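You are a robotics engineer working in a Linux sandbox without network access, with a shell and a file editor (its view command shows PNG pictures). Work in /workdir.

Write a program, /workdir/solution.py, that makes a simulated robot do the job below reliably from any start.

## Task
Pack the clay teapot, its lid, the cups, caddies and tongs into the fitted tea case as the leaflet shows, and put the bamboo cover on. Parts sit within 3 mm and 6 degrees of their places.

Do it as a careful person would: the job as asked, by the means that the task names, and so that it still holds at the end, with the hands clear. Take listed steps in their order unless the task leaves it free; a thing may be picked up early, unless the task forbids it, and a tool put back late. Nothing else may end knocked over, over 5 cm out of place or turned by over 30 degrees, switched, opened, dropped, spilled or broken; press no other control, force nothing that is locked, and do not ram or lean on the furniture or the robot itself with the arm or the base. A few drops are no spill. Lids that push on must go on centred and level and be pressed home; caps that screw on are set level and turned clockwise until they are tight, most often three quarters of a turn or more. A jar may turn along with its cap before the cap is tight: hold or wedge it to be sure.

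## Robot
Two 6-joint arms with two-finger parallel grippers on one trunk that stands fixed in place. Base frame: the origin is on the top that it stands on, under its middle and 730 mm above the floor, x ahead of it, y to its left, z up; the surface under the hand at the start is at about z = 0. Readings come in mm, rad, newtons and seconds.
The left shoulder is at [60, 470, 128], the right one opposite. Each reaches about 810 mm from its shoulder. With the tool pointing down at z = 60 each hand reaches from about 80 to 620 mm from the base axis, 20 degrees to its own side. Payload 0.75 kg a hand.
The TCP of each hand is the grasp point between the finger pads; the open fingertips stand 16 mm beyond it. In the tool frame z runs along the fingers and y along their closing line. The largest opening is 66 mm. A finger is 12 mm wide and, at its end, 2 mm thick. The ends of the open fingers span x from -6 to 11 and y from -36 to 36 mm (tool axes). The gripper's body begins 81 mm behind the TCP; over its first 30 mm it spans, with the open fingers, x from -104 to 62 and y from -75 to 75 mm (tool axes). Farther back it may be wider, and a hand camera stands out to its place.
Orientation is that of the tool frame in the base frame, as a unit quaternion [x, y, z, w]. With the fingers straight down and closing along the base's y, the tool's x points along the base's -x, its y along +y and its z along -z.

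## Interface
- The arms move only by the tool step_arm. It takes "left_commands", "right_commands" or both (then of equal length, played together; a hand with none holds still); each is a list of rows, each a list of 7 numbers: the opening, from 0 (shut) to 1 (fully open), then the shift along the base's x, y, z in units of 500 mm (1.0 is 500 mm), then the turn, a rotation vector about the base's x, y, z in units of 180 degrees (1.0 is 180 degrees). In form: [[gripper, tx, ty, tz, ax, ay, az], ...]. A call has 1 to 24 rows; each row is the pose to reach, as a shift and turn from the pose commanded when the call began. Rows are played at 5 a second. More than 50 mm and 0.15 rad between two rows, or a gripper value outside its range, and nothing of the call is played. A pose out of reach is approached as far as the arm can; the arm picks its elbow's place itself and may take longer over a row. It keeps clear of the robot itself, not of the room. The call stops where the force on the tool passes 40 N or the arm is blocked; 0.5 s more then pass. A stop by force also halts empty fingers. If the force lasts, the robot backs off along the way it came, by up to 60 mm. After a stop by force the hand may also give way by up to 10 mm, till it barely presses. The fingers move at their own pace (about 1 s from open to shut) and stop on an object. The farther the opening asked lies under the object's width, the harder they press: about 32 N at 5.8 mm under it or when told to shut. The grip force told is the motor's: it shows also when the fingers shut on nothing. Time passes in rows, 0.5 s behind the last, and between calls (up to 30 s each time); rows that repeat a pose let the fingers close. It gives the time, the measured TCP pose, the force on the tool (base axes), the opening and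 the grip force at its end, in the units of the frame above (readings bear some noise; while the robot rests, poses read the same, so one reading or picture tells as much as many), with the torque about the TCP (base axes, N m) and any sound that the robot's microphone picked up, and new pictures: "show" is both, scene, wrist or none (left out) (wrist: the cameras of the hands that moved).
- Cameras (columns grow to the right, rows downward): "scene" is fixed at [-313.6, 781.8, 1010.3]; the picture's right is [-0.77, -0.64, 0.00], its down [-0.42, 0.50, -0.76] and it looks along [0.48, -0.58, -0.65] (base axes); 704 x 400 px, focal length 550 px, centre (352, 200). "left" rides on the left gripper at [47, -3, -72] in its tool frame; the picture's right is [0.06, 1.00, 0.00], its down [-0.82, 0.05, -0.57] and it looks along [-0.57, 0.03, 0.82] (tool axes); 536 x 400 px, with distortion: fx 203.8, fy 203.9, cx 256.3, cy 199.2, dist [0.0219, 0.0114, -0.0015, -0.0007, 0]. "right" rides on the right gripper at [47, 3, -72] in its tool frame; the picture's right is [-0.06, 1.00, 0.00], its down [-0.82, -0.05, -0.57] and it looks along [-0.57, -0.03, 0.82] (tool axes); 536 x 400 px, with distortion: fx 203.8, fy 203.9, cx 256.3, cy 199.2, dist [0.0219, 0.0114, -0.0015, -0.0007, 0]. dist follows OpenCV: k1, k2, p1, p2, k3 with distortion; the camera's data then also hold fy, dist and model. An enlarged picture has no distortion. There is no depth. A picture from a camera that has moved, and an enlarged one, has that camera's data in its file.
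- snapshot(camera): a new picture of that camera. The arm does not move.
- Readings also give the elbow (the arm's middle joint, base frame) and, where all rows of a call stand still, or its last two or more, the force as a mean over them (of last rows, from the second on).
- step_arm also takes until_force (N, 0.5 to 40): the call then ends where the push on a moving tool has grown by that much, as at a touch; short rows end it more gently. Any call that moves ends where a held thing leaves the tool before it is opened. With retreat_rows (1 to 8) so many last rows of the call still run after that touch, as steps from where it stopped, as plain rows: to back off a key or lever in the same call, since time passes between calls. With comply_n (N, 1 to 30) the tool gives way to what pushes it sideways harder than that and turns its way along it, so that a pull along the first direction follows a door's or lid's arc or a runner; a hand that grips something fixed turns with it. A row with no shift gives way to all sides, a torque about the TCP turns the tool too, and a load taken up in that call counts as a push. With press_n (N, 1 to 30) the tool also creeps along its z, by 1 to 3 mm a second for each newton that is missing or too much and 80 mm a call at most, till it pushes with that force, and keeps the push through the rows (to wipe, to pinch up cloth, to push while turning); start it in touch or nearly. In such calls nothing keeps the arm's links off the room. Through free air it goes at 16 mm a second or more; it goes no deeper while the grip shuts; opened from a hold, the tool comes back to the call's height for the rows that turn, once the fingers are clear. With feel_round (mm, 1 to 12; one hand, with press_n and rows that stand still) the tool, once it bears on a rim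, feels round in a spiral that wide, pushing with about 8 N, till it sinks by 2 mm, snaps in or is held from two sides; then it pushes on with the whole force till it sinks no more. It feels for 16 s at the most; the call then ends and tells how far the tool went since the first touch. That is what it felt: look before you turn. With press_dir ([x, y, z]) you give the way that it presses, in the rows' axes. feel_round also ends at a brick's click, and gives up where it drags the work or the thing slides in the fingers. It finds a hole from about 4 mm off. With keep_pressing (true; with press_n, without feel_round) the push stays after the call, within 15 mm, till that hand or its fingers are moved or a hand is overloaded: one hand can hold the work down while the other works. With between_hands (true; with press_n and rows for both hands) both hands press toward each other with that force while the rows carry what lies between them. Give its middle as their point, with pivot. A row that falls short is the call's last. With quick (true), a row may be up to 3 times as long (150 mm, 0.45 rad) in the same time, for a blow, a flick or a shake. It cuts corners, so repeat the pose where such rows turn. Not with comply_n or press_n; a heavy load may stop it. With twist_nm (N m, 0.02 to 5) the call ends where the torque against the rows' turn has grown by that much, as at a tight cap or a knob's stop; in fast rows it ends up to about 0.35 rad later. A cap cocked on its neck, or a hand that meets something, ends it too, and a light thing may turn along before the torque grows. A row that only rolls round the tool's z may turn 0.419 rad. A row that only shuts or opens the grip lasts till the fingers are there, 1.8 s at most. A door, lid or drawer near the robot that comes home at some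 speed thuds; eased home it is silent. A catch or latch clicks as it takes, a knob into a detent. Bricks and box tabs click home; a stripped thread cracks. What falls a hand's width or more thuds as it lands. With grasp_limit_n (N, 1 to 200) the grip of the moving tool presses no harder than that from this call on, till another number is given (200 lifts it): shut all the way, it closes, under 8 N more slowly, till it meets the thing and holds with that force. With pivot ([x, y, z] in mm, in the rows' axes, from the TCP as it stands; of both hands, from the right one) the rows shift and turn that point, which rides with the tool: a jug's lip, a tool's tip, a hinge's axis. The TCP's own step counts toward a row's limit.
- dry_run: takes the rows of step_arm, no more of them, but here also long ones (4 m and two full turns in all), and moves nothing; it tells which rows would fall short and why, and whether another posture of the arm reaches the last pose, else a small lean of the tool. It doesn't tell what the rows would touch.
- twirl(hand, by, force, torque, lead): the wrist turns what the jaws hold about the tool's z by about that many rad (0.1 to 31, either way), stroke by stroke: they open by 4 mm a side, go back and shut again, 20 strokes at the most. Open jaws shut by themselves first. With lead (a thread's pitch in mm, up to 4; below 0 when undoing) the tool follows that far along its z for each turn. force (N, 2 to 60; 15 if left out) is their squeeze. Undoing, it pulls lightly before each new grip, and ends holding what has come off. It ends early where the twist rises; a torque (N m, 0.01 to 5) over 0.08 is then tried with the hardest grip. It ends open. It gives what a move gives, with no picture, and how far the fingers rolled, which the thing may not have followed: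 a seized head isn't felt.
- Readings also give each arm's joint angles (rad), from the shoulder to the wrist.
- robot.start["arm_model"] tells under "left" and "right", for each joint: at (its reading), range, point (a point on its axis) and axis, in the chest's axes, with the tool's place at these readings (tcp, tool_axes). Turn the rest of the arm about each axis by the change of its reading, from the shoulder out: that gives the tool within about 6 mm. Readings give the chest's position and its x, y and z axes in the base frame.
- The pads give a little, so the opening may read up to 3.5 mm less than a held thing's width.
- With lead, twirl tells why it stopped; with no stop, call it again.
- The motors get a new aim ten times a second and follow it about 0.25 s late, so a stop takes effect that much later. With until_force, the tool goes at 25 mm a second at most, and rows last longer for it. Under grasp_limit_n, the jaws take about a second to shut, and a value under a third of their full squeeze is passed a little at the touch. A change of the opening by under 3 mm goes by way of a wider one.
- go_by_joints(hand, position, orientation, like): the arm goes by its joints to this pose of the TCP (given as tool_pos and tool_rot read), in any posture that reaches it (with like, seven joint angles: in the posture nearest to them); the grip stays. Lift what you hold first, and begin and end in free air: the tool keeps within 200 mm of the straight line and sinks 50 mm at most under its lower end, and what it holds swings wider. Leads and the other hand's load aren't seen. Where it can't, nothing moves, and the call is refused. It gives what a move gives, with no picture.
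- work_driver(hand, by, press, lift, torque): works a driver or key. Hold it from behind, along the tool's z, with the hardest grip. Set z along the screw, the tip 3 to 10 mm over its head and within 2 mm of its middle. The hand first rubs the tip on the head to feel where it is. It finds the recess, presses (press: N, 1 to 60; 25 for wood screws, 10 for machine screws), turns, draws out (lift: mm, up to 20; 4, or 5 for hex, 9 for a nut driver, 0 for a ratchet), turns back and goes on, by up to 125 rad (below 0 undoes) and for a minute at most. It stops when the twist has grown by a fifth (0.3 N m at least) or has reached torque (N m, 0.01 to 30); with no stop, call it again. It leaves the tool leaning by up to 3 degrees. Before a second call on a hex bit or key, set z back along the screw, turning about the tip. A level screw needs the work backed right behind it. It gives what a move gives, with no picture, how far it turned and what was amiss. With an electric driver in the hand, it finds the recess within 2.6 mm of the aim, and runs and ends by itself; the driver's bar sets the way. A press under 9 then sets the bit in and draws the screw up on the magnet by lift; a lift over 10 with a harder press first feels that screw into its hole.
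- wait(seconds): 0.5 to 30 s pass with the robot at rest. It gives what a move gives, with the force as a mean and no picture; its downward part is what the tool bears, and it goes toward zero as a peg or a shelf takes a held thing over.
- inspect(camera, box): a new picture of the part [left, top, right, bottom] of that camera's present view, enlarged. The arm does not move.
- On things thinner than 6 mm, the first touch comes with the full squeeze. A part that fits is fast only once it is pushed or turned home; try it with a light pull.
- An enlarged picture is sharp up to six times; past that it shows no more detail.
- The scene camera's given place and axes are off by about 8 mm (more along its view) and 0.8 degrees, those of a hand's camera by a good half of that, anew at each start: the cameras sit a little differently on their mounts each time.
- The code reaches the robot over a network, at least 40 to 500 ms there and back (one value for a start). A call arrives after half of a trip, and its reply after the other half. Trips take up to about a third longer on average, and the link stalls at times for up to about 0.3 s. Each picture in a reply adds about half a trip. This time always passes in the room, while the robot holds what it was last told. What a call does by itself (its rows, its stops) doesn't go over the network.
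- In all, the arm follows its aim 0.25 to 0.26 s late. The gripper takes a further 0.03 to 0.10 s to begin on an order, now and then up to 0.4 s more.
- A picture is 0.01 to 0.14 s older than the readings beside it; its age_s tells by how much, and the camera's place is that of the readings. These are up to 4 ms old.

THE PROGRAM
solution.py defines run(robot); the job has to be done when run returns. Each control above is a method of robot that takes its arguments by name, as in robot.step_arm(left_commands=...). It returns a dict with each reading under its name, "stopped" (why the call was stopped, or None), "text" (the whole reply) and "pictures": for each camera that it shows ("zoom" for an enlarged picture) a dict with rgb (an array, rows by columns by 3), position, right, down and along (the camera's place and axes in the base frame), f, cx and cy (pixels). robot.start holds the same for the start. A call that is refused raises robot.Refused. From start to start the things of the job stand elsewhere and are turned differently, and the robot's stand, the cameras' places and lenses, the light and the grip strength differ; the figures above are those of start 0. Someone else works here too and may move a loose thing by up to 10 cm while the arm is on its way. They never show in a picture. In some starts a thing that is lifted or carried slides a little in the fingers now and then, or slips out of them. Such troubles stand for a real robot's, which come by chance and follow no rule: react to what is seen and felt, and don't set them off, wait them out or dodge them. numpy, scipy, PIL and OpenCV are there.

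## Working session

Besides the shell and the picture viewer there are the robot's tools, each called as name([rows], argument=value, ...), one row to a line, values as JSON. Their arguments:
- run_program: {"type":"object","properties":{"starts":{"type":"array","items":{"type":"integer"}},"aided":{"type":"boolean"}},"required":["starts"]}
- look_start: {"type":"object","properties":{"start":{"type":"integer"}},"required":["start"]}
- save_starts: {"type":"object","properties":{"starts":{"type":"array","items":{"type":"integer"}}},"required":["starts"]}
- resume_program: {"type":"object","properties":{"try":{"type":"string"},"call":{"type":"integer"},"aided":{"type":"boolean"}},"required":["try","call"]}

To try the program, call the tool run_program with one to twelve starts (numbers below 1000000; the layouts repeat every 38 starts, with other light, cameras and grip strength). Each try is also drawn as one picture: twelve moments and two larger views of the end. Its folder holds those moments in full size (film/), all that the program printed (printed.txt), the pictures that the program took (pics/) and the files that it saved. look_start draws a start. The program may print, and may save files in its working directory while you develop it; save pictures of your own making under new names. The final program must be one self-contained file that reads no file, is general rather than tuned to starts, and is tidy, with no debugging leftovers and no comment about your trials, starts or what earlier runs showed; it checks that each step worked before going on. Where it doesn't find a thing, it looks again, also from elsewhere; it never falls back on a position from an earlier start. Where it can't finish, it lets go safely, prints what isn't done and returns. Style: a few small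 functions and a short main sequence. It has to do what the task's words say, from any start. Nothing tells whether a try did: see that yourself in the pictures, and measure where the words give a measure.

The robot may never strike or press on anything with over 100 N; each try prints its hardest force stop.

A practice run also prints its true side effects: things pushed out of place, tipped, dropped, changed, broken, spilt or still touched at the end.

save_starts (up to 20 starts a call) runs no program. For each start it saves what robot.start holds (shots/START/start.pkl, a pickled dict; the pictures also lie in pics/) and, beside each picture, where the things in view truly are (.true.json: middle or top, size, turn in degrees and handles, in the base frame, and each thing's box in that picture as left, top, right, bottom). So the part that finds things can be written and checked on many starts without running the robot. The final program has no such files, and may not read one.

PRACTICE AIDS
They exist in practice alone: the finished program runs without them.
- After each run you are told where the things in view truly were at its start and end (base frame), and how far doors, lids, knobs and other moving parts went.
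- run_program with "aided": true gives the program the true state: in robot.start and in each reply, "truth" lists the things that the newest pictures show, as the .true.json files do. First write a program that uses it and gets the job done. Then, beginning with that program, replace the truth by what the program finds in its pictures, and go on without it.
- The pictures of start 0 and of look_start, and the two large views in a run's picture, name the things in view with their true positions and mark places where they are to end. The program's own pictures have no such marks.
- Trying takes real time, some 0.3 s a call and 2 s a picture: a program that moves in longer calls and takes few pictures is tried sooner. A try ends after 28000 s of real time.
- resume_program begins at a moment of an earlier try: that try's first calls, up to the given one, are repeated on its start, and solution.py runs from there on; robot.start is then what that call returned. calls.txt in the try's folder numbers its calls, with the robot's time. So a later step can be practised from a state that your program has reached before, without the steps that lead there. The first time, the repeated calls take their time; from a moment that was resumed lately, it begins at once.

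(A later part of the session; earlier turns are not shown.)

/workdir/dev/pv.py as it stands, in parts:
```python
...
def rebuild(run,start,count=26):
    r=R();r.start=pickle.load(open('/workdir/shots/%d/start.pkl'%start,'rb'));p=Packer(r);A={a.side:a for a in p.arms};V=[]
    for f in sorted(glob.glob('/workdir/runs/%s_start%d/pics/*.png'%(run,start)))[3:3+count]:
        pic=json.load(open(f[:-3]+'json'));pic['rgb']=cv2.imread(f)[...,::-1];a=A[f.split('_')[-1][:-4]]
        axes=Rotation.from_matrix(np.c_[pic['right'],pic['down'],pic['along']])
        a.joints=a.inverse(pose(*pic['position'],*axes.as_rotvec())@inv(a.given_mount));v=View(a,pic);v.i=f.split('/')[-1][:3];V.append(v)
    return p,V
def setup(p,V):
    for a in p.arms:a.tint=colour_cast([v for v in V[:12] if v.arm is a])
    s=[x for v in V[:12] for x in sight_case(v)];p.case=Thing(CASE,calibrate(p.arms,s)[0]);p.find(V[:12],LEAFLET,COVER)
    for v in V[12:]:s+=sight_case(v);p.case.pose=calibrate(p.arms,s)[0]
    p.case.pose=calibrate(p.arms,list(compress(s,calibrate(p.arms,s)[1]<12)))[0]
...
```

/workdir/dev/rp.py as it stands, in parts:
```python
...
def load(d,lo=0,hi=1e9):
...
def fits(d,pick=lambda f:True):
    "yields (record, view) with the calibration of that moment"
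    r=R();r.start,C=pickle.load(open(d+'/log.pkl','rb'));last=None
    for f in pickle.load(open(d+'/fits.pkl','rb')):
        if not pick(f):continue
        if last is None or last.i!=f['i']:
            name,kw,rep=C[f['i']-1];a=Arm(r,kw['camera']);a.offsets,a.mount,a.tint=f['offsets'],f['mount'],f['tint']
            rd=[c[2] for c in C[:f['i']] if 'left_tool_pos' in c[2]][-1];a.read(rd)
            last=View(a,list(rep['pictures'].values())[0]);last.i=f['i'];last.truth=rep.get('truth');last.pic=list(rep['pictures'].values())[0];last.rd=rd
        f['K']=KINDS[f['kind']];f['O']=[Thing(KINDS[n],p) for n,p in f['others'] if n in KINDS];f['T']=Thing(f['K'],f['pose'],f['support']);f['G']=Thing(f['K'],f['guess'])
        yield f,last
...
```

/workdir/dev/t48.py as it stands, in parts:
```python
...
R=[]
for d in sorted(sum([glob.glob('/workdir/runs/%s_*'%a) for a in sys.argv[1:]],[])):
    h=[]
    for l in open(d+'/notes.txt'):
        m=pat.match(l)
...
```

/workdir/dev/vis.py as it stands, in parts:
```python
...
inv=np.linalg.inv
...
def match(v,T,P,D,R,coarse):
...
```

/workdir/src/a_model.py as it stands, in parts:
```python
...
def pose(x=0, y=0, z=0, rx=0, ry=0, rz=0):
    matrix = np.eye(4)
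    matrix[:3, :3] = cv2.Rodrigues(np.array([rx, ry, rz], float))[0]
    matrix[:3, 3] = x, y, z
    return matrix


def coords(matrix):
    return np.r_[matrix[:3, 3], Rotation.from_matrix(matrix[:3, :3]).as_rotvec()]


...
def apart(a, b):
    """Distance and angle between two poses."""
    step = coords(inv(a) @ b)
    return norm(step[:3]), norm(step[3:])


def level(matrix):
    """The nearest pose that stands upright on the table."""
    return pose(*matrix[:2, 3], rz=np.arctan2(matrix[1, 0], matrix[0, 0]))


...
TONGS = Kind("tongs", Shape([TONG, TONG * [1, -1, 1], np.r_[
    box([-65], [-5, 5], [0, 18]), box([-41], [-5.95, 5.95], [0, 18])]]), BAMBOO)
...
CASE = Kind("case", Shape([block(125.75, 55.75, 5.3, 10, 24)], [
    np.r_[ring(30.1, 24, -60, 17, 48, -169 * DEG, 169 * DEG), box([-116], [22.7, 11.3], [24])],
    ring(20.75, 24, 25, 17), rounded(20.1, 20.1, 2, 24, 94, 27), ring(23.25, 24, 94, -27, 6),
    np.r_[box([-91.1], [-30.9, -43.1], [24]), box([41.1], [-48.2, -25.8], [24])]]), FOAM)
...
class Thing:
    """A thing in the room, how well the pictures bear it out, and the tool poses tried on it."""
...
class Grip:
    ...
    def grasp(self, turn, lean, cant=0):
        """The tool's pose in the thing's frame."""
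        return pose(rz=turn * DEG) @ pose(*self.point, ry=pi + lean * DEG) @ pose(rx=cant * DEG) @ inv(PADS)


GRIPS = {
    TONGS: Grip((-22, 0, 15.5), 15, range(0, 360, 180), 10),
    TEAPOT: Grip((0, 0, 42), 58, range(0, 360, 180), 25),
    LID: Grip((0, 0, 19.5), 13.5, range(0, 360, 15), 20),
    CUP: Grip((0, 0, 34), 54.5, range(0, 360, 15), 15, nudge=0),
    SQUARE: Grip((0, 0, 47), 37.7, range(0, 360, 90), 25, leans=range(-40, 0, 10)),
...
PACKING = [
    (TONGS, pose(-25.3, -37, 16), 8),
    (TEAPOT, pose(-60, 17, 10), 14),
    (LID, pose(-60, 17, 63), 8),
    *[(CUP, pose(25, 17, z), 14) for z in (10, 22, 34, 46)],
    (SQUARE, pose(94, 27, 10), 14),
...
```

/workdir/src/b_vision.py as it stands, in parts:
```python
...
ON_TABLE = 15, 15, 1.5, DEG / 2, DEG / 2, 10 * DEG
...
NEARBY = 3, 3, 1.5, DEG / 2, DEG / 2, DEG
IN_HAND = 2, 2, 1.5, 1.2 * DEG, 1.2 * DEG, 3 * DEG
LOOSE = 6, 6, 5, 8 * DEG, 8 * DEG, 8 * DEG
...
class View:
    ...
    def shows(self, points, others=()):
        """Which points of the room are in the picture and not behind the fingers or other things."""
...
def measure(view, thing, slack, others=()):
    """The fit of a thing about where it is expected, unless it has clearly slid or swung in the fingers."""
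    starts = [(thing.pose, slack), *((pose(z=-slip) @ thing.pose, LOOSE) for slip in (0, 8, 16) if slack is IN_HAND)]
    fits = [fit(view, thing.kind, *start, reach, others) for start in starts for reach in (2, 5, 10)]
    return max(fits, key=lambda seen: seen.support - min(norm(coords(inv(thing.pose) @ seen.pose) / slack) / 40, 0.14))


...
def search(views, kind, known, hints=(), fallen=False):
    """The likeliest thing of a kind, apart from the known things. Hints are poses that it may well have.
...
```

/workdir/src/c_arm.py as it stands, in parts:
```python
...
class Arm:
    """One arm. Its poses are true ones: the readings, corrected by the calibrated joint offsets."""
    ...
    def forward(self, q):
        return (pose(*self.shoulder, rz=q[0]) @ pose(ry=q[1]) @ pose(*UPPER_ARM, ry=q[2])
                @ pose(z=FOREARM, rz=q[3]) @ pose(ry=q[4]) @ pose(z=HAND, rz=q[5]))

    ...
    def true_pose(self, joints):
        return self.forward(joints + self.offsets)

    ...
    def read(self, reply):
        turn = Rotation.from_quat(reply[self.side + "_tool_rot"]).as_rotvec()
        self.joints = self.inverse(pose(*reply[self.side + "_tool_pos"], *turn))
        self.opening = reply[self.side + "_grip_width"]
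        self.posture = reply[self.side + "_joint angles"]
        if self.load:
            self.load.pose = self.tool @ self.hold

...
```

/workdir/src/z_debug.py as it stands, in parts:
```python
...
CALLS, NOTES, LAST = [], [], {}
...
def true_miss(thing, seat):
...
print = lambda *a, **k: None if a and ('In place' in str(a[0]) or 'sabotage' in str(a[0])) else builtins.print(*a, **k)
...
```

View /workdir/dev/a.png

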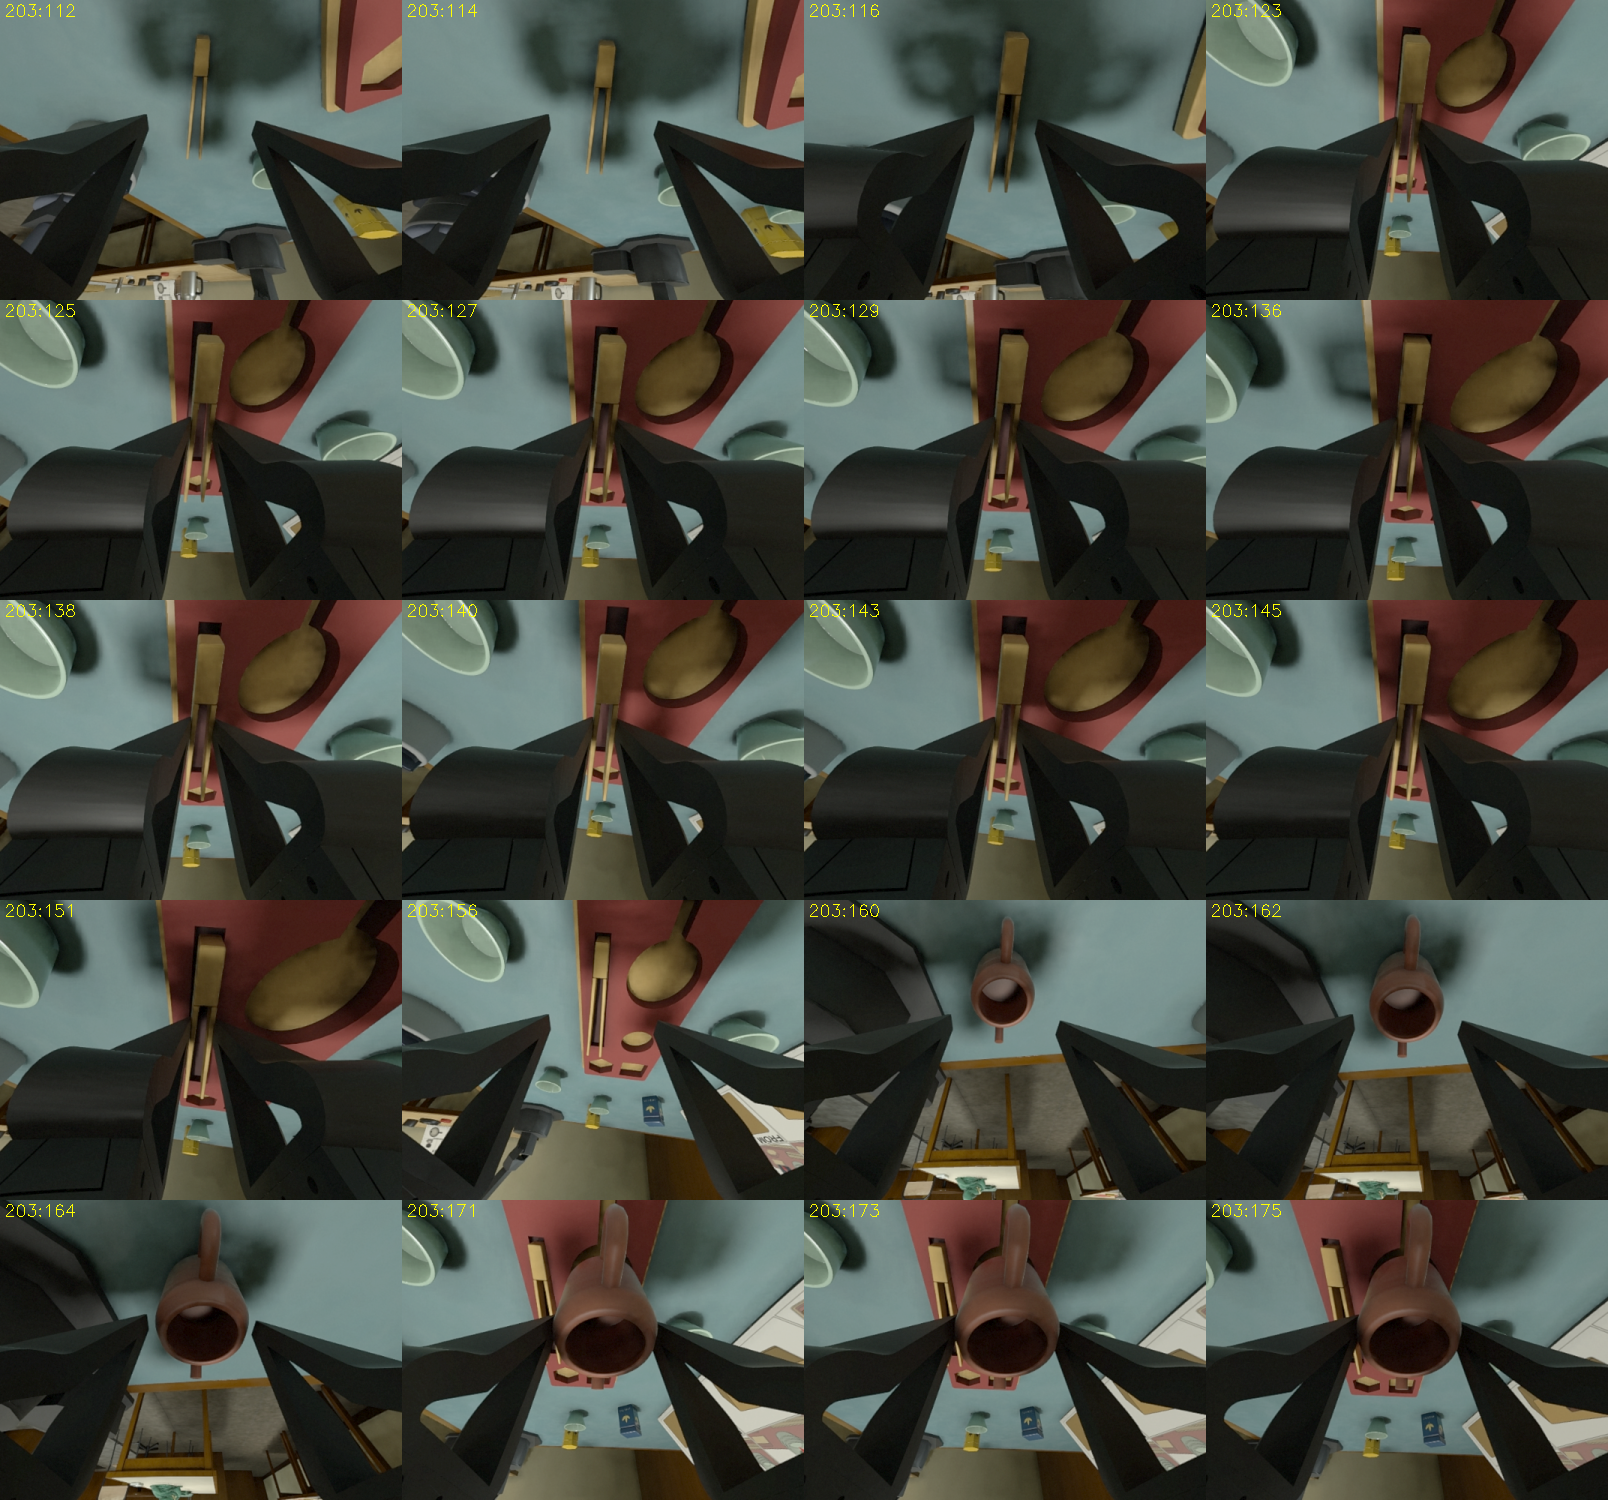

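```bash
cd /workdir/dev && cat > t68.py <<'EOF'
from pv import *
np.set_printoptions(precision=1,suppress=True,linewidth=200)
s=int(sys.argv[1]);p,W=rebuild('036',s,int(sys.argv[3]));V=W[:26];setup(p,V)
seat=PACKING[0][1];c6=lambda m:coords(m)*[1,1,1,57.3,57.3,57.3]
for v in W[int(sys.argv[2]):]:
    O=[Thing(k,p.case.pose@q) for k,q,_ in PACKING[1:3]] if v is not W[int(sys.argv[2])] else []
    c=measure(v,Thing(CASE,p.case.pose),NEARBY,O);t=Thing(TONGS,c.pose@seat);sh=v.shows(t.points,O).mean()
    if sh<0.7 or c.support<0.3:continue
    a=measure(v,t,IN_HAND,O);b=measure(v,t,LOOSE,O)
    print(v.i,'eye',(inv(t.pose)@v.camera)[:3,3].round(),'%.2f %.2f'%(sh,c.support),'| %.2f'%a.support,c6(inv(t.pose)@a.pose),'| %.2f'%b.support,c6(inv(t.pose)@b.pose))
EOF
OMP_NUM_THREADS=1 python t68.py 203 39 100 & 
cat > t69.py <<'EOF'
from rp import *
import re
np.set_printoptions(precision=1,suppress=True,linewidth=200)
pat=re.compile(r'(\d+) +(see|CHECK) tongs ([\d.]+) \(.*miss \((.*)\) TRUE\((\S+) (\S+) (\S+) tilt (\S+)\)')
out=[]
for d in sorted(sum([glob.glob('/workdir/runs/%s_*'%a) for a in sys.argv[1:]],[])):
    h=[];lean=None
    for l in open(d+'/notes.txt'):
        if 'PLAN tongs' in l and 'lean' in l:
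            lean=float(l.split('lean')[1].split()[0]);q=np.array(l.split('[')[2].split(']')[0].split(),float);side=l.split()[3];h=[]
        m=pat.match(l)
        if not m:continue
        h.append(np.r_[np.array(m[4].replace('|','').split(),float)[[0,2,4]],np.array(m.groups()[4:],float)[[0,2,3]]])
        if len(h)==5:
            f=[f for f in pickle.load(open(d+'/fits.pkl','rb')) if f['kind']=='tongs' and f['i']==int(m[1])][0]
            a=Arm.__new__(Arm);a.shoulder=np.zeros(3);dirn=np.sign(a.forward(q)[:2,0]@f['case'][:2,0])
            out.append((dirn,lean,d[-3:],h[3],h[4]))
for o in sorted(out,key=lambda o:o[:2]):print('tips near' if o[0]>0 else 'hinge near',o[1],o[2],'err x z',o[3][3:5]-o[3][:2],'true x',o[3][3],'tilt',o[3][5],'| down',o[4])
EOF
OMP_NUM_THREADS=1 python - <<'EOF' > /tmp/t69.txt
import sys,types
S=types.ModuleType('solution');sys.modules['solution']=S
exec(''.join(open('/workdir/src/'+n).read() for n in('a_model.py','b_vision.py','c_arm.py','d_job.py','z_debug.py')),S.__dict__)
sys.argv=['x','016','017','018','019','020'];exec(open('t69.py').read())
EOF
wait; cat /tmp/t69.txt
```

```text
156 eye [-103.    9.  147.] 1.00 0.80 | 0.90 [ 1.7 -1.2  0.5 -1.8  0.5 -1. ] | 0.92 [ 3.6 -1.5  3.7 -3.5 -3.6 -0.9]
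171 eye [-92.  45. 156.] 0.95 0.50 | 0.63 [  7.6  -8.2  -2.1 -17.8  -5.1  -1.1] | 0.63 [  7.6  -8.2  -2.1 -17.8  -5.1  -1.1]
173 eye [-92.  46. 152.] 0.94 0.53 | 0.65 [  7.8  -8.8  -3.  -18.5  -4.2  -1.2] | 0.65 [  7.8  -8.8  -3.  -18.5  -4.2  -1.2]
175 eye [-91.  47. 137.] 0.83 0.61 | 0.39 [ 4.  -1.9 -0.8  0.2 -0.6 -1.7] | 0.39 [ 4.  -1.9 -0.8  0.2 -0.6 -1.7]
178 eye [-89.  45. 130.] 0.85 0.67 | 0.39 [ 4.2 -1.5  0.5  0.2 -1.9 -1.3] | 0.39 [ 4.2 -1.5  0.5  0.2 -1.9 -1.3]
186 eye [-90.  45. 110.] 0.73 0.80 | 0.30 [ 2.2 -1.7  0.2  0.5  0.  -2.4] | 0.35 [ 3.3  0.6  2.7  4.  -2.2 -1.1]
191 eye [-102.   42.  173.] 1.00 0.71 | 0.81 [  6.5  -6.6  -1.8 -14.4  -4.5  -1.1] | 0.81 [  6.5  -6.6  -1.8 -14.4  -4.5  -1.1]
298 eye [ 287. -120.  147.] 1.00 0.56 | 0.67 [-0.4  2.7  2.7  5.8 -4.1 -1.3] | 0.67 [-0.4  2.7  2.7  5.8 -4.1 -1.3]
300 eye [ 276. -116.  122.] 1.00 0.54 | 0.61 [ 0.3  3.2  2.8  6.1 -3.  -0.1] | 0.61 [ 0.3  3.2  2.8  6.1 -3.  -0.1]
302 eye [ 268. -115.   93.] 1.00 0.52 | 0.41 [ 0.5  3.   1.4  0.4 -1.5  2.8] | 0.47 [-0.7  3.8  2.7  6.4 -3.6 -0.4]
310 eye [110.  34. 155.] 0.71 0.33 | 0.70 [-0.2 -1.2  0.8 -0.4 -0.9 -1.4] | 0.76 [ -1.9  -5.3  -2.6 -10.9  -2.7  -1.1]
327 eye [131.  25. 176.] 0.78 0.50 | 0.66 [ 1.  -1.2  2.  -1.5 -1.8 -0.9] | 0.67 [ 1.7 -2.7  0.5 -5.2 -3.7 -0.7]
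344 eye [105.  17. 173.] 0.88 0.45 | 0.84 [ 0.6 -1.5 -0.4 -1.5 -1.5 -0.9] | 0.84 [ 0.4 -1.6  0.7 -2.6 -3.9 -0.7]
346 eye [106.  18. 170.] 0.88 0.45 | 0.80 [ 0.7 -1.8 -0.7 -1.9 -1.1 -1.1] | 0.81 [-0.4 -1.8  0.2 -3.1 -3.7 -0.7]
348 eye [104.  20. 154.] 0.86 0.44 | 0.81 [-0.3 -2.5  0.1 -4.9 -3.9 -0.8] | 0.81 [-0.3 -2.5  0.1 -4.9 -3.9 -0.8]
351 eye [104.  19. 147.] 0.85 0.43 | 0.79 [-1.1 -2.  -0.5 -3.  -4.4 -0.7] | 0.79 [-1.1 -2.  -0.5 -3.  -4.4 -0.7]
359 eye [105.  20. 127.] 0.77 0.39 | 0.74 [-3.5 -3.2 -1.5 -6.1 -3.9 -0.8] | 0.64 [ 4.  -1.   2.4 -0.9 -5.  -0.3]
363 eye [123.   7. 188.] 0.97 0.46 | 0.72 [ 0.6 -0.5  0.3  0.4 -1.5 -0.7] | 0.74 [ 2.3 -0.4  1.9  0.5 -3.5 -0.7]
367 eye [335. 181. 173.] 1.00 0.54 | 0.21 [-0.  -1.9  1.2  0.4 -0.9 -3.3] | 0.29 [ 0.8 -0.3 -4.3 18.7 -2.8 -0.3]
369 eye [330. 177. 147.] 1.00 0.53 | 0.21 [-0.4 -1.3  1.6  0.5 -1.1 -4.2] | 0.29 [ 0.2 -0.1 -2.5 15.9 -2.9 -0.7]
371 eye [326. 177. 117.] 1.00 0.52 | 0.19 [ 0.4 -1.   0.4  0.2  0.1 -0.8] | 0.26 [ 0.9 -2.6 -0.1  0.3 -5.6 -2.6]
378 eye [170.  65. 166.] 0.72 0.34 | 0.17 [ 0.1  0.1 -0.3  0.  -0.4  0.8] | 0.17 [-1.  -1.3  0.8 -4.5 -3.1  1.6]
380 eye [170.  63. 161.] 0.73 0.34 | 0.17 [ 0.3 -0.4 -0.3  0.1 -0.4  0.1] | 0.17 [-1.1 -0.3  0.4 -0.3 -2.7  1. ]
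382 eye [170.  62. 145.] 0.74 0.33 | 0.18 [ 0.4 -0.7 -0.4  0.2 -0.4 -0.3] | 0.19 [-0.7 -0.7 -0.2  2.  -1.5 -0.6]
hinge near -20.0 150 err x z [-0.3  0.1] true x -1.0 tilt 1.0 | down [ 1.3 -0.3  0.5  1.   0.   0. ]
hinge near -10.0 123 err x z [-0.3  1.4] true x -0.8 tilt 0.0 | down [0.8 0.1 0.7 0.4 1.  1. ]
hinge near -10.0 127 err x z [0.2 0.2] true x 0.6 tilt 1.0 | down [-0.4  1.9 -0.2 -0.4  2.   1. ]
hinge near -10.0 130 err x z [ 0.7 -1.9] true x 1.0 tilt 1.0 | down [-0.2  1.   0.4 -0.   0.   1. ]
hinge near -10.0 141 err x z [-0.4 -0.4] true x -0.4 tilt 1.0 | down [-0.2  6.8  0.6 -0.7  8.   1. ]
hinge near -10.0 141 err x z [-0.3 -0.3] true x 0.3 tilt 1.0 | down [ 0.5  0.   0.7 -0.7  1.   0. ]
hinge near -10.0 143 err x z [0.1 0.5] true x 0.8 tilt 1.0 | down [ 0.2  1.8  0.4 -0.3  2.   0. ]
hinge near -10.0 154 err x z [-0.8  0. ] true x -1.3 tilt 1.0 | down [ 0.5  0.3  0.7 -0.3  1.   1. ]
hinge near -10.0 157 err x z [-0.4 -0.2] true x -0.7 tilt 1.0 | down [ 0.4  0.5  0.8 -0.7  2.   2. ]
hinge near -10.0 158 err x z [ 0.2 -1.1] true x 0.3 tilt 2.0 | down [ 0.9  1.1 -0.  -0.7  0.   1. ]
hinge near -10.0 159 err x z [ 0.6 -0.5] true x 0.7 tilt 1.0 | down [-0.3  1.  -0.4  0.6  0.   0. ]
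hinge near -10.0 161 err x z [-0.2 -1. ] true x 1.0 tilt 2.0 | down [ 0.2  1.3 -0.1  0.1  1.   3. ]
hinge near -10.0 165 err x z [-0.1 -0.9] true x -0.7 tilt 1.0 | down [ 0.3  1.  -0.3  0.3  2.   1. ]
hinge near -10.0 168 err x z [0.2 0.7] true x -0.3 tilt 1.0 | down [-0.5  0.7  0.3 -0.4  1.   1. ]
hinge near -10.0 169 err x z [-0.4 -1.1] true x -0.1 tilt 1.0 | down [-0.1 -0.9  0.2 -1.1  0.   0. ]
hinge near -10.0 172 err x z [ 0.4 -0.3] true x -1.4 tilt 1.0 | down [ 0.5 -0.8  0.3 -0.4  1.   1. ]
hinge near -10.0 174 err x z [-0.3 -0.1] true x -0.7 tilt 0.0 | down [-0.4 -0.3  0.4  0.3  0.   0. ]
hinge near -10.0 179 err x z [0.1 0.5] true x -0.0 tilt 0.0 | down [ 1.4  1.6 -0.9 -0.   1.   0. ]
hinge near -10.0 181 err x z [ 0.4 -0.3] true x 0.5 tilt 1.0 | down [ 0.3 -0.7 -0.1 -0.5  0.   0. ]
hinge near -10.0 185 err x z [-0.7 -0.5] true x -1.1 tilt 0.0 | down [ 1.1  0.2 -0.2 -0.1  1.   0. ]
hinge near -0.0 146 err x z [-0.6  0.1] true x -0.9 tilt 1.0 | down [0.4 0.7 0.6 0.2 2.  0. ]
hinge near -0.0 170 err x z [-0.6 -0.6] true x -0.3 tilt 0.0 | down [ 0.2  0.3 -0.4 -0.3  1.   1. ]
hinge near -0.0 183 err x z [-0.3  0.5] true x 1.0 tilt 178.0 | down [  0.2   1.7  -0.3   0.    2.  178. ]
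hinge near 20.0 155 err x z [-0.6  0.9] true x -1.3 tilt 2.0 | down [-0.5  2.9  0.2 -1.3  4.   1. ]
tips near -30.0 175 err x z [0.4 0.6] true x 0.2 tilt 0.0 | down [-1.6  1.4 -0.1 -0.8  2.   0. ]
tips near -20.0 125 err x z [0.7 0.7] true x -1.2 tilt 0.0 | down [-0.1  1.1  0.3  0.6  3.   1. ]
tips near -20.0 140 err x z [ 0.5 -0.5] true x 1.0 tilt 0.0 | down [ 0.7 -0.3 -0.4  0.9  0.   0. ]
tips near -20.0 144 err x z [1.4 0.5] true x 4.9 tilt 0.0 | down [0.9 1.9 0.2 2.  3.  0. ]
tips near -20.0 153 err x z [0.1 0.4] true x 1.4 tilt 0.0 | down [-0.1  7.   0.2  0.4  7.   4. ]
tips near -20.0 155 err x z [0.3 0.1] true x -0.4 tilt 0.0 | down [-1.6  4.8  0.3 -1.2  6.   1. ]
tips near -20.0 162 err x z [0.  0.1] true x 0.3 tilt 0.0 | down [-0.2 -0.4 -0.1  0.3  1.   0. ]
tips near -20.0 167 err x z [0.9 1. ] true x 2.3 tilt 1.0 | down [ 0.2  2.8 -0.1  1.3  4.   0. ]
tips near -20.0 176 err x z [0.6 0.1] true x 1.2 tilt 0.0 | down [-0.   0.  -0.5  0.2  1.   0. ]
tips near -20.0 177 err x z [1.3 0.3] true x 0.3 tilt 0.0 | down [ 0.5 -0.4 -0.2  1.2  0.   0. ]
tips near -20.0 178 err x z [ 0.1 -0.1] true x 0.7 tilt 0.0 | down [ 0.4 -0.1 -0.1  0.7  0.   0. ]
tips near -20.0 182 err x z [ 1.5 -0.2] true x 1.6 tilt 0.0 | down [ 2.   3.9 -3.7  2.7  4.   4. ]
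tips near -10.0 133 err x z [ 0.5 -0.7] true x 0.6 tilt 1.0 | down [-0.3  0.8  0.  -0.4  1.   0. ]
tips near -10.0 135 err x z [-0.2 -0.4] true x -0.4 tilt 1.0 | down [ 0.6 -0.5 -0.1  1.6  0.   0. ]
tips near -10.0 137 err x z [ 1.  -0.5] true x 1.5 tilt 0.0 | down [ 0.2 -0.4  0.6  0.5  1.   1. ]
tips near -10.0 138 err x z [0.6 0.6] true x 0.5 tilt 1.0 | down [-0.   1.   0.3  0.5  1.   0. ]
tips near -10.0 139 err x z [0.5 0.5] true x 2.8 tilt 0.0 | down [-0.  -0.2 -0.3  0.6  0.   0. ]
tips near -10.0 145 err x z [ 0.2 -0.1] true x 0.3 tilt 0.0 | down [ 0.1 -0.2 -0.8  0.3  1.   1. ]
tips near -10.0 147 err x z [-0.5 -0.5] true x 0.2 tilt 1.0 | down [0.9 2.1 0.1 1.2 2.  0. ]
tips near -10.0 148 err x z [1.4 0.6] true x 0.6 tilt 0.0 | down [-1.   1.   0.1 -0.5  2.   1. ]
tips near -10.0 149 err x z [0.8 0.3] true x 1.6 tilt 1.0 | down [-0.1  3.  -0.1  0.6  3.   0. ]
tips near -10.0 151 err x z [-0.1  1.3] true x 0.2 tilt 0.0 | down [-1.   1.7  0.2 -0.9  3.   0. ]
tips near -10.0 152 err x z [0.9 1.3] true x -0.1 tilt 0.0 | down [ 0.8  4.  -1.2  0.9  2.   2. ]
tips near -10.0 156 err x z [0.7 0.2] true x 0.9 tilt 0.0 | down [-0.9  0.7  0.2  0.   1.   1. ]
tips near -10.0 160 err x z [1.3 1.7] true x 1.1 tilt 0.0 | down [0.8 1.2 0.2 2.  2.  0. ]
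tips near -10.0 163 err x z [ 1.2 -0.5] true x 1.5 tilt 0.0 | down [-0.   0.2 -0.1  0.4  2.   0. ]
tips near -10.0 171 err x z [ 0.3 -0.1] true x 0.3 tilt 0.0 | down [-0.6  0.9  0.1  0.3  2.   1. ]
tips near -10.0 173 err x z [0.9 1. ] true x 0.3 tilt 0.0 | down [ 1.   4.1 -2.1  1.3  4.   4. ]
tips near -10.0 187 err x z [0.2 0.4] true x 0.3 tilt 0.0 | down [1.  3.5 2.  1.3 4.  3. ]
tips near -10.0 187 err x z [-0.2  0.4] true x 1.3 tilt 0.0 | down [ 0.8  0.5 -0.1  1.3  1.   0. ]
tips near -0.0 128 err x z [-0.4 -0.2] true x -0.1 tilt 1.0 | down [-0.3  2.9  0.3 -0.1  4.   1. ]
tips near -0.0 142 err x z [-0.4 -0.4] true x -0.7 tilt 1.0 | down [0.6 0.4 0.1 1.4 1.  0. ]
tips near -0.0 166 err x z [-0.4 -0.2] true x -0.4 tilt 1.0 | down [-0.   0.2  0.  -0.4  0.   0. ]
tips near 10.0 126 err x z [0.8 0. ] true x 0.3 tilt 1.0 | down [-1.5  1.7  0.3 -0.7  3.   1. ]
tips near 10.0 132 err x z [0.6 0.2] true x -0.1 tilt 1.0 | down [-0.2  2.8  0.1 -0.1  4.   1. ]
```

```bash
cd /workdir/dev && cat > t70.py <<'EOF'
from pv import *
np.set_printoptions(precision=1,suppress=True,linewidth=200)
c6=lambda m:coords(m)*[1,1,1,57.3,57.3,57.3]
def go(a):
    s,n,turn=a;out=[str(s)]
    p,W=rebuild('036',s,29+n);V=W[:26];setup(p,V);seat=PACKING[0][1]
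    t=search(V,TONGS,p.things)
    for v in W[26:29]:t=measure(v,t,ON_TABLE)
    tool=lambda v:v.arm.true_pose(v.joints)
    g=min((GRIPS[TONGS].grasp(u,l) for u in(0,180) for l in range(-40,41,10)),key=lambda g:apart(t.pose@g,tool(W[28]))[1]);hold=inv(g)
    for v in W[29:]:
        a=measure(v,Thing(TONGS,tool(v)@hold),IN_HAND);b=measure(v,a,LOOSE);hold=inv(tool(v))@a.pose
        p.case.pose=measure(v,Thing(CASE,level(p.case.pose)),NEARBY,[a]).pose;T=inv(p.case.pose@seat)
        out.append('%s %.2f miss %s hold %s | %.2f miss %s hold %s'%(v.i,a.support,c6(T@a.pose),c6(g@hold)[[0,2,4]],b.support,c6(T@b.pose),c6(g@inv(tool(v))@b.pose)[[0,2,4]]))
    return '\n'.join(out)
import multiprocessing as mp
print(*mp.Pool(2).map(go,[(203,10,0),(200,15,0),(208,15,0)]),sep='\n')
EOF
OMP_NUM_THREADS=1 python t70.py
```

```text
203
123 0.79 miss [-2.9  0.2 48.4  0.1  0.7  1.2] hold [0.6 1.5 0.6] | 0.80 miss [-3.   0.1 49.3  0.3  0.4  1.2] hold [0.6 2.4 0.3]
125 0.81 miss [ 0.   1.4 43.2  0.1  0.6  0.1] hold [0.6 1.8 0.6] | 0.82 miss [ 0.1  1.3 43.6  0.1  0.3  0.1] hold [0.6 2.2 0.3]
127 0.77 miss [-0.1  1.4 25.5  0.1  0.7  0.3] hold [0.6 2.  0.6] | 0.76 miss [-0.1  1.3 25.8  0.1  0.4  0.3] hold [0.6 2.3 0.3]
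129 0.75 miss [ 0.3 -0.1 17.3  0.4  0.1  0. ] hold [0.6 2.6 0. ] | 0.75 miss [ 0.3 -0.1 17.3  0.4  0.1  0. ] hold [0.6 2.6 0. ]
136 0.68 miss [ 1.3 -0.5 -0.3  1.   0.2 -0.2] hold [1.  1.9 0.1] | 0.75 miss [-0.2  0.8  0.8  6.2  1.4 -0.1] hold [-0.5  2.9  1.4]
138 0.79 miss [ 1.6 -2.1 25.7  0.9  1.  -0.3] hold [0.4 2.2 0.8] | 0.77 miss [ 1.4 -2.1 25.7  0.9  2.2 -0.2] hold [0.2 2.2 2.1]
140 0.88 miss [ 2.9 -1.9 46.5 -4.8 -5.4 -0.2] hold [0.4 2.  1. ] | 0.88 miss [ 2.9 -1.9 46.4 -4.8 -5.3 -0.2] hold [0.4 1.9 1.2]
143 0.86 miss [ 2.4 -0.1 28.2 -4.9 -5.3 -0.5] hold [0.3 2.  1.2] | 0.85 miss [ 2.4 -0.1 28.2 -4.9 -5.2 -0.5] hold [0.3 2.  1.3]
145 0.83 miss [ 3.1  0.4 17.7 -4.8 -5.1 -0.5] hold [0.3 2.  1.4] | 0.85 miss [ 1.3  2.  18.6  1.  -3.4 -0.3] hold [-1.4  3.3  3.1]
151 0.81 miss [ 3.5 -0.4  4.1 -4.8 -4.  -0.8] hold [-0.   1.9  2.6] | 0.84 miss [ 1.8  1.2  5.2  0.9 -2.1 -0.6] hold [-1.6  3.3  4.5]
200
123 0.62 miss [-0.9 -0.4 49.3 -0.2 -1.7 -0.4] hold [ 0.1  2.2 -1.4] | 0.61 miss [-1.  -0.4 49.3 -0.3 -1.7 -0.4] hold [ 0.1  2.2 -1.3]
125 0.67 miss [-1.1  0.9 44.6  0.  -0.3 -0. ] hold [ 0.2  2.  -1.2] | 0.67 miss [-1.1  0.9 44.6  0.  -0.2 -0. ] hold [ 0.2  2.  -1.1]
128 0.72 miss [-1.1 -0.7 24.5 -0.2  0.2  0.3] hold [ 0.3  2.3 -1.2] | 0.72 miss [-1.1 -0.7 24.5 -0.2  0.3  0.3] hold [ 0.3  2.4 -1.1]
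130 0.75 miss [-2.6  0.7 16.2 -0.1 -0.3  0.1] hold [ 0.2  2.5 -1.3] | 0.75 miss [-2.5  0.7 16.2 -0.2 -0.3  0.1] hold [ 0.2  2.5 -1.3]
137 0.77 miss [-0.  -0.8  1.4 -0.2 -4.   0.4] hold [ 2.1  2.5 -4.9] | 0.77 miss [-0.  -0.8  1.4 -0.2 -4.   0.4] hold [ 2.1  2.5 -4.9]
139 0.73 miss [-0.4 -0.9 25.9 -0.1 -4.1  0.2] hold [ 2.1  2.1 -5.2] | 0.73 miss [-0.4 -0.9 25.9 -0.1 -4.1  0.3] hold [ 2.2  2.2 -5.2]
141 0.68 miss [-1.3  1.  43.5 -0.1 -0.6  0.1] hold [ 3.2  2.4 -5.8] | 0.67 miss [-1.2  1.  43.5 -0.1 -0.4  0.1] hold [ 3.3  2.4 -5.6]
143 0.71 miss [-1.3  0.8 23.3 -0.2  0.4  0. ] hold [ 3.2  2.9 -5.5] | 0.71 miss [-1.3  0.8 23.3 -0.2  0.4  0. ] hold [ 3.2  2.9 -5.5]
145 0.79 miss [-1.3  0.8 14.7 -0.3  0.   0.1] hold [ 3.3  3.  -5.6] | 0.79 miss [-1.3  0.8 14.7 -0.3  0.   0.1] hold [ 3.2  3.  -5.6]
152 0.72 miss [-0.7  1.4  6.  -0.2 -0.5 -0. ] hold [ 3.5  6.2 -5.5] | 0.70 miss [-0.9  1.4  6.9 -0.2  0.2 -0. ] hold [ 3.2  7.  -4.8]
154 0.68 miss [ 0.2  0.7 31.5  0.2 -0.5  0. ] hold [ 3.5  6.5 -5.5] | 0.70 miss [ 0.8  0.7 31.8  0.  -0.5 -0. ] hold [ 4.1  6.9 -5.5]
156 0.61 miss [-0.5 -0.6 45.7 -0.5 -0.1  0. ] hold [ 3.7  6.6 -5.6] | 0.61 miss [ 0.4 -0.6 46.  -0.7  0.1  0. ] hold [ 4.6  7.  -5.5]
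159 0.70 miss [-1.9 -1.3 20.9 -0.   0.5 -0.1] hold [ 3.7  6.8 -5.6] | 0.70 miss [-1.8 -1.3 20.9 -0.   0.5 -0.1] hold [ 3.7  6.8 -5.6]
161 0.71 miss [-1.1 -1.4 15.9 -0.1 -0.1  0.3] hold [ 3.8  7.  -5.7] | 0.74 miss [ 2.1 -1.3 17.   0.1  0.3  0.3] hold [ 6.9  8.4 -5.3]
167 0.76 miss [-2.3 -1.   4.4 -0.2 -0.5 -0.1] hold [ 5.   7.1 -5.8] | 0.78 miss [-0.4 -1.   5.1 -0.2 -0.2 -0.2] hold [ 6.8  8.  -5.6]
208
124 0.75 miss [ 1.2  1.5 40.1  0.  -0.8 -0.4] hold [1.7 2.2 0. ] | 0.75 miss [ 1.1  1.3 40.9 -0.7 -0.4 -0.4] hold [1.6 3.  0.5]
126 0.80 miss [ 0.9 -0.5 38.  -0.5 -0.6 -0.1] hold [1.7 3.  0. ] | 0.79 miss [ 0.9 -0.7 38.3 -1.2 -0.5 -0.1] hold [1.7 3.3 0.1]
128 0.86 miss [ 0.1 -0.1 26.4 -0.1  0.1  0.2] hold [1.7 3.4 0. ] | 0.83 miss [ 0.5 -0.1 28.3 -0.7 -1.9  0.3] hold [ 2.2  5.3 -2. ]
130 0.89 miss [ 0.3 -0.4 17.4 -0.3  0.2  0.1] hold [1.7 3.3 0.1] | 0.88 miss [ 0.6 -0.4 18.6 -0.4 -1.   0.2] hold [ 2.   4.5 -1.2]
137 0.90 miss [ 0.3  0.5  6.4 -0.1  0.2 -0.7] hold [2.7 5.7 0. ] | 0.85 miss [ 1.2  0.4  9.1 -0.6 -2.3 -0.6] hold [ 3.5  8.5 -2.4]
139 0.83 miss [-0.9 -2.6 28.8 -0.9  0.1 -0.2] hold [2.7 6.4 0.1] | 0.82 miss [-0.8 -2.6 29.6 -1.   0.  -0.2] hold [2.8 7.1 0.1]
141 0.75 miss [ 1.6  2.3 43.  -0.6 -0.5  0.2] hold [2.9 6.8 0.1] | 0.73 miss [ 1.6  2.3 43.1 -0.5 -0.5  0.2] hold [2.9 7.  0.1]
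143 0.84 miss [ 0.8  0.7 21.9 -1.3 -0.5 -0. ] hold [ 2.9  7.1 -0. ] | 0.82 miss [ 1.2  0.7 23.5 -1.6 -2.4  0.1] hold [ 3.4  8.7 -1.9]
146 0.89 miss [ 1.1  0.3 12.4 -1.3  0.  -0.2] hold [2.9 6.6 0.3] | 0.86 miss [ 1.6  0.3 14.1 -1.7 -1.9 -0.1] hold [ 3.4  8.3 -1.7]
152 0.92 miss [ 0.   1.4  7.3 -0.9 -0.1 -0.1] hold [ 3.9  8.8 -0.5] | 0.89 miss [ 0.8  1.4  9.1 -1.1 -2.3  0. ] hold [ 4.6 10.6 -2.7]
154 0.75 miss [ 0.4  0.7 31.  -0.9 -0.1 -0.3] hold [ 4.2  9.9 -0.2] | 0.74 miss [ 0.1  0.7 31.4 -1.   0.2 -0.3] hold [ 3.8 10.4  0.1]
157 0.72 miss [ 0.2 -2.1 43.2 -0.5 -0.4  0.1] hold [ 4.1 10.  -0. ] | 0.70 miss [-0.2 -2.1 43.7 -0.7 -0.   0.1] hold [ 3.7 10.5  0.3]
159 0.83 miss [ 0.9 -1.8 21.8 -0.3 -1.3  0.1] hold [ 4.2 10.5 -0.4] | 0.82 miss [ 0.9 -1.8 22.2 -0.4 -1.1  0.1] hold [ 4.2 10.9 -0.2]
161 0.85 miss [ 0.3 -2.  14.9  0.1 -0.8 -0.1] hold [ 4.4 11.2 -0.8] | 0.84 miss [ 0.2 -2.  15.1 -0.  -0.8 -0.1] hold [ 4.3 11.4 -0.7]
167 0.86 miss [ 0.1 -0.6  6.8 -0.1  0.3 -0.1] hold [ 4.7 11.6 -0.4] | 0.83 miss [ 0.1 -0.6  6.9 -0.1  0.5 -0.1] hold [ 4.6 11.7 -0.2]
```

```bash
cd /workdir/dev && cat > dbg.py <<'EOF'
import sys,types
S=types.ModuleType('solution');sys.modules['solution']=S
exec(''.join(open('/workdir/src/'+n).read() for n in('a_model.py','b_vision.py','c_arm.py','d_job.py','z_debug.py')),S.__dict__)
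EOF
cat > t71.py <<'EOF'
import dbg
from rp import *
np.set_printoptions(precision=1,suppress=True,linewidth=200)
c6=lambda m:coords(m)*[1,1,1,57.3,57.3,57.3]
def go(d):
    out=[]
    for f,v in fits(d,lambda f:f['kind']=='tongs' and 'check' in f['by']):
        T=inv(f['case']@f['seat']);b=measure(v,f['G'],LOOSE,f['O']);LAST['truth']=v.truth
        out.append('%s eye %4.0f %.2f %s | %.2f %s %s'%(d[-3:],(T@v.camera)[0,3],f['support'],c6(T@f['pose'])[[0,2,4]],b.support,c6(T@b.pose),true_miss(b,f['seat'])))
    return out
import multiprocessing as mp
print(*sorted(sum(mp.Pool(2).map(go,sorted(glob.glob('/workdir/runs/01[6-9]_*')+glob.glob('/workdir/runs/020_*'))),[]),key=lambda l:float(l.split()[2])),sep='\n')
EOF
OMP_NUM_THREADS=1 python t71.py
```

```text
150 eye -104 0.92 [0.4 0.  0.1] | 0.92 [ 0.7  1.5 -0.3  2.1 -0.1 -0.1] TRUE(1.0 1.4 0.0 tilt 0)
154 eye  -96 0.92 [-0.1 -0.1 -0. ] | 0.92 [ 1.1  0.6  0.9  0.2 -2.6 -0.3] TRUE(-0.3 0.4 0.0 tilt 0)
161 eye  -96 0.93 [0.5 0.2 0.1] | 0.93 [ 0.5 -1.4  0.2 -0.8  0.1 -0.2] TRUE(0.1 -0.8 0.0 tilt 0)
174 eye  -95 0.90 [ 0.1 -0.  -0. ] | 0.91 [ 0.4  0.3 -0.2  2.1 -0.4 -0.1] TRUE(0.3 0.0 0.0 tilt 0)
127 eye  -94 0.92 [ 0.5 -0.4 -0. ] | 0.92 [ 1.1  0.5 -1.3  1.  -0.4 -0.2] TRUE(0.6 0.0 0.0 tilt 0)
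185 eye  -94 0.92 [-0.1  1.3  0.4] | 0.92 [-0.1  0.7  1.3  3.2  0.4 -0.5] TRUE(-0.1 0.6 0.0 tilt 0)
172 eye  -93 0.91 [ 0.8 -1.5 -0.4] | 0.91 [ 0.8 -0.9 -1.5 -2.6 -0.4 -0.1] TRUE(-0.4 -0.3 0.0 tilt 0)
123 eye  -92 0.93 [ 0.8 -0.2  0.4] | 0.93 [ 0.9 -0.9 -0.5 -0.   0.4 -0.2] TRUE(0.4 -0.8 0.0 tilt 0)
130 eye  -92 0.92 [-0.1  0.8  0.1] | 0.91 [ 0.7  0.5  3.3  0.4 -2.7 -0.1] TRUE(-0.0 0.4 0.0 tilt 0)
181 eye  -91 0.88 [-0.6  0.1 -0. ] | 0.90 [-0.9  1.1  0.7  4.   0.1  0.3] TRUE(-0.5 -0.4 0.0 tilt 0)
141 eye  -90 0.88 [ 0.  -0.3 -0.3] | 0.91 [ 1.3 -0.  -0.1 -1.7 -2.6  0.4] TRUE(-0.7 0.6 0.0 tilt 0)
157 eye  -90 0.94 [-0.5 -0.5  0. ] | 0.94 [ 1.  -0.9  0.3  0.3 -3.1 -0.1] TRUE(-0.7 -1.0 0.0 tilt 0)
159 eye  -90 0.91 [ 0.1  0.9 -0. ] | 0.89 [ 0.3 -0.6  3.4  0.2 -1.7  0.1] TRUE(0.6 -0.4 0.0 tilt 0)
168 eye  -90 0.92 [0.1 0.2 0. ] | 0.92 [ 0.1 -0.6  0.6  1.  -0.1 -0.2] TRUE(-0.4 -0.6 0.0 tilt 0)
158 eye  -88 0.91 [-0.5  0.9  0.2] | 0.91 [-1.   0.6  1.7 -0.3  0.7  0.1] TRUE(-0.7 1.0 0.0 tilt 0)
165 eye  -88 0.92 [ 0.6 -0.   0.4] | 0.93 [ 0.4 -0.1  0.1  2.4  0.8  0.4] TRUE(0.3 -1.0 0.0 tilt 0)
143 eye  -86 0.92 [-0.2  0.2  0.1] | 0.92 [-0.4  1.   0.5 -0.1  0.4 -0.1] TRUE(-0.3 0.6 0.0 tilt 0)
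179 eye  -86 0.89 [ 0.2  0.6 -0.1] | 0.88 [ 0.6  0.7  2.1  1.9 -1.8  0.1] TRUE(-0.0 0.2 0.0 tilt 0)
169 eye  -79 0.88 [ 0.1 -0.2 -0.2] | 0.94 [ 1.4 -0.8  2.  -3.4 -4.   0.2] TRUE(-1.1 -0.5 0.0 tilt 0)
170 eye  -68 0.99 [ 0.7 -0.4 -0. ] | 0.98 [ 0.9  0.1 -1.3 -1.8 -0.1  0.4] TRUE(-0.3 0.7 0.0 tilt 0)
146 eye  -67 0.99 [ 1.  -0.7  0.2] | 0.99 [ 1.1 -0.8 -1.4 -1.   0.1  0.2] TRUE(0.2 0.2 0.0 tilt 0)
183 eye  -61 0.97 [ 0.3 -0.1  0.4] | 0.97 [ 0.1 -0.5  0.1  0.   0.8 -0.1] TRUE(0.0 0.2 0.0 tilt 180)
155 eye  -11 0.92 [-0.2 -0.8  0.3] | 0.92 [-0.2  0.5 -0.8 -1.2  0.3 -0.2] TRUE(-0.3 0.8 0.0 tilt 0)
126 eye   36 0.96 [-0.4 -0.5 -0.1] | 0.95 [-0.4  0.1 -0.6  0.1 -0.2  0.2] TRUE(-0.7 -0.1 0.0 tilt 0)
132 eye   44 0.86 [ 0.1  0.8 -2. ] | 0.86 [ 0.1  0.9  0.8  0.3 -2.   0.3] TRUE(0.0 0.7 0.0 tilt 0)
128 eye   63 0.67 [ 0.1 -0.  -0.4] | 0.67 [ 0.1  0.6 -0.  -0.5 -0.4  0.3] TRUE(-0.2 1.1 0.0 tilt 0)
142 eye   67 0.85 [ 0.7  0.4 -0.8] | 0.85 [ 0.7  0.8  1.6 -0.8 -1.4  0.2] TRUE(1.4 1.0 0.0 tilt 0)
166 eye   68 0.90 [-0.6 -0.1 -0.6] | 0.83 [-0.6 -0.8  0.2  1.  -1.1  0.2] TRUE(-0.4 -0.9 0.0 tilt 0)
148 eye   82 0.79 [-1.  -1.9  0.4] | 0.78 [-0.9 -0.1 -1.7  0.   0.3  0.1] TRUE(0.5 -0.4 0.0 tilt 0)
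156 eye   85 0.76 [-0.4 -0.5  0.1] | 0.76 [-0.5 -0.8 -0.7 -1.8  0.2 -0.1] TRUE(0.0 0.2 0.0 tilt 0)
149 eye   86 0.75 [-0.6 -0.2 -0.7] | 0.75 [-0.5 -0.2  0.5  0.6 -0.9  0.3] TRUE(0.6 0.0 0.0 tilt 0)
171 eye   87 0.75 [-0.4 -0.2 -0.2] | 0.74 [-0.4 -0.  -0.2 -1.6 -0.2 -0.2] TRUE(-0.7 1.0 0.0 tilt 0)
187 eye   87 0.81 [ 0.4  0.5 -0.5] | 0.81 [ 0.7 -0.2  1.1 -0.7 -1.2 -0.3] TRUE(1.3 0.0 0.0 tilt 0)
160 eye   88 0.76 [ 0.6 -0.5 -0.5] | 0.75 [ 0.5 -1.2 -0.2 -0.  -0.7 -0. ] TRUE(0.9 -1.0 0.0 tilt 0)
133 eye   89 0.82 [ 0.5  1.3 -0.7] | 0.81 [ 0.8  0.4  2.  -0.4 -1.2  0.2] TRUE(-0.4 1.0 0.0 tilt 0)
138 eye   90 0.75 [ 0.6  0.3 -0. ] | 0.75 [ 0.6 -1.   0.4 -2.  -0.1  0.1] TRUE(0.5 -0.4 0.0 tilt 0)
145 eye   92 0.75 [ 0.6 -1.   0.1] | 0.75 [ 0.3  0.4 -1.6  0.5  0.4  0.3] TRUE(0.3 0.2 0.0 tilt 0)
139 eye   95 0.75 [ 0.8  1.  -0.3] | 0.74 [ 1.3  0.8  1.7  1.1 -0.7  0. ] TRUE(0.6 0.4 0.0 tilt 0)
151 eye   95 0.75 [-0.2  0.3 -0.2] | 0.75 [-0.2  0.1  0.3 -1.8 -0.2  0.3] TRUE(-0.9 0.1 0.0 tilt 0)
137 eye   96 0.75 [ 0.2 -0.4  0. ] | 0.75 [ 0.2 -0.6 -0.4  0.3  0.  -0.2] TRUE(0.5 -0.4 0.0 tilt 0)
147 eye   96 0.90 [ 0.8  1.2 -1.6] | 0.91 [ 1.2  1.1  2.4 -0.1 -2.2  0.1] TRUE(1.2 1.6 0.0 tilt 0)
163 eye   96 0.75 [ 0.3  0.1 -0. ] | 0.74 [ 0.5  1.1  0.3  0.6 -0.1  0.3] TRUE(0.4 0.7 0.0 tilt 0)
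173 eye  100 0.75 [-0.4 -0.3  0.1] | 0.74 [-0.1  0.5  0.2 -0.5 -0.1  0.3] TRUE(-0.7 1.0 0.0 tilt 0)
135 eye  102 0.77 [-0.1 -1.  -0.6] | 0.77 [ 0.3 -0.2 -0.5 -1.1 -0.7  0.2] TRUE(1.6 0.0 0.0 tilt 0)
144 eye  105 0.73 [ 0.9 -0.1 -0.4] | 0.74 [ 1.7  0.5  0.2 -1.6 -0.3  0.1] TRUE(2.0 0.6 0.0 tilt 0)
152 eye  106 0.74 [ 1.  -1.   0.2] | 0.74 [ 0.5 -0.1 -1.8 -2.4  0.6  0.1] TRUE(0.9 0.6 0.0 tilt 0)
177 eye  109 0.74 [ 0.9 -0.5  0.1] | 0.74 [ 1.7  0.7 -0.   6.7 -0.1  0.1] TRUE(1.2 -0.7 0.0 tilt 0)
167 eye  114 0.74 [ 0.3 -0.5  0.2] | 0.74 [ 0.2 -0.1 -0.6  2.3  0.1  0.2] TRUE(1.3 0.0 0.0 tilt 0)
162 eye  116 0.74 [ 0.6 -0.1  0.1] | 0.73 [ 0.6 -1.4 -0.2 -3.1  0.1  0.3] TRUE(0.3 0.0 0.0 tilt 0)
140 eye  117 0.74 [ 0.5  0.4 -0.3] | 0.73 [ 2.  -1.3  1.1 -2.6 -0.2  0.4] TRUE(0.9 -0.4 0.0 tilt 0)
153 eye  117 0.73 [-0.8 -0.9  0.1] | 0.74 [-0.3  1.1 -0.3  2.  -0.2 -0.1] TRUE(0.4 1.4 0.0 tilt 0)
125 eye  120 0.74 [-1.7 -1.9 -0.4] | 0.73 [ 0.3  1.8 -0.6  3.7  0.   0. ] TRUE(0.7 0.7 0.0 tilt 0)
176 eye  122 0.75 [0.9 0.1 0.1] | 0.75 [0.9 1.  0.1 4.  0.1 0.1] TRUE(0.2 -0.4 0.0 tilt 0)
178 eye  122 0.74 [ 1.3  0.9 -0.1] | 0.72 [ 2.4 -0.3  1.6 -2.3 -0.3 -0.3] TRUE(0.7 0.6 0.0 tilt 0)
182 eye  122 0.71 [ 1.  -0.3 -0. ] | 0.70 [ 1.  -0.9 -0.4 -3.3 -0.  -0. ] TRUE(1.6 -0.4 0.0 tilt 0)
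175 eye  137 0.72 [-1.1 -0.6 -0.1] | 0.71 [-0.3 -0.3 -0.2 -3.7 -0.1  0.2] TRUE(-0.8 0.6 0.0 tilt 0)
```

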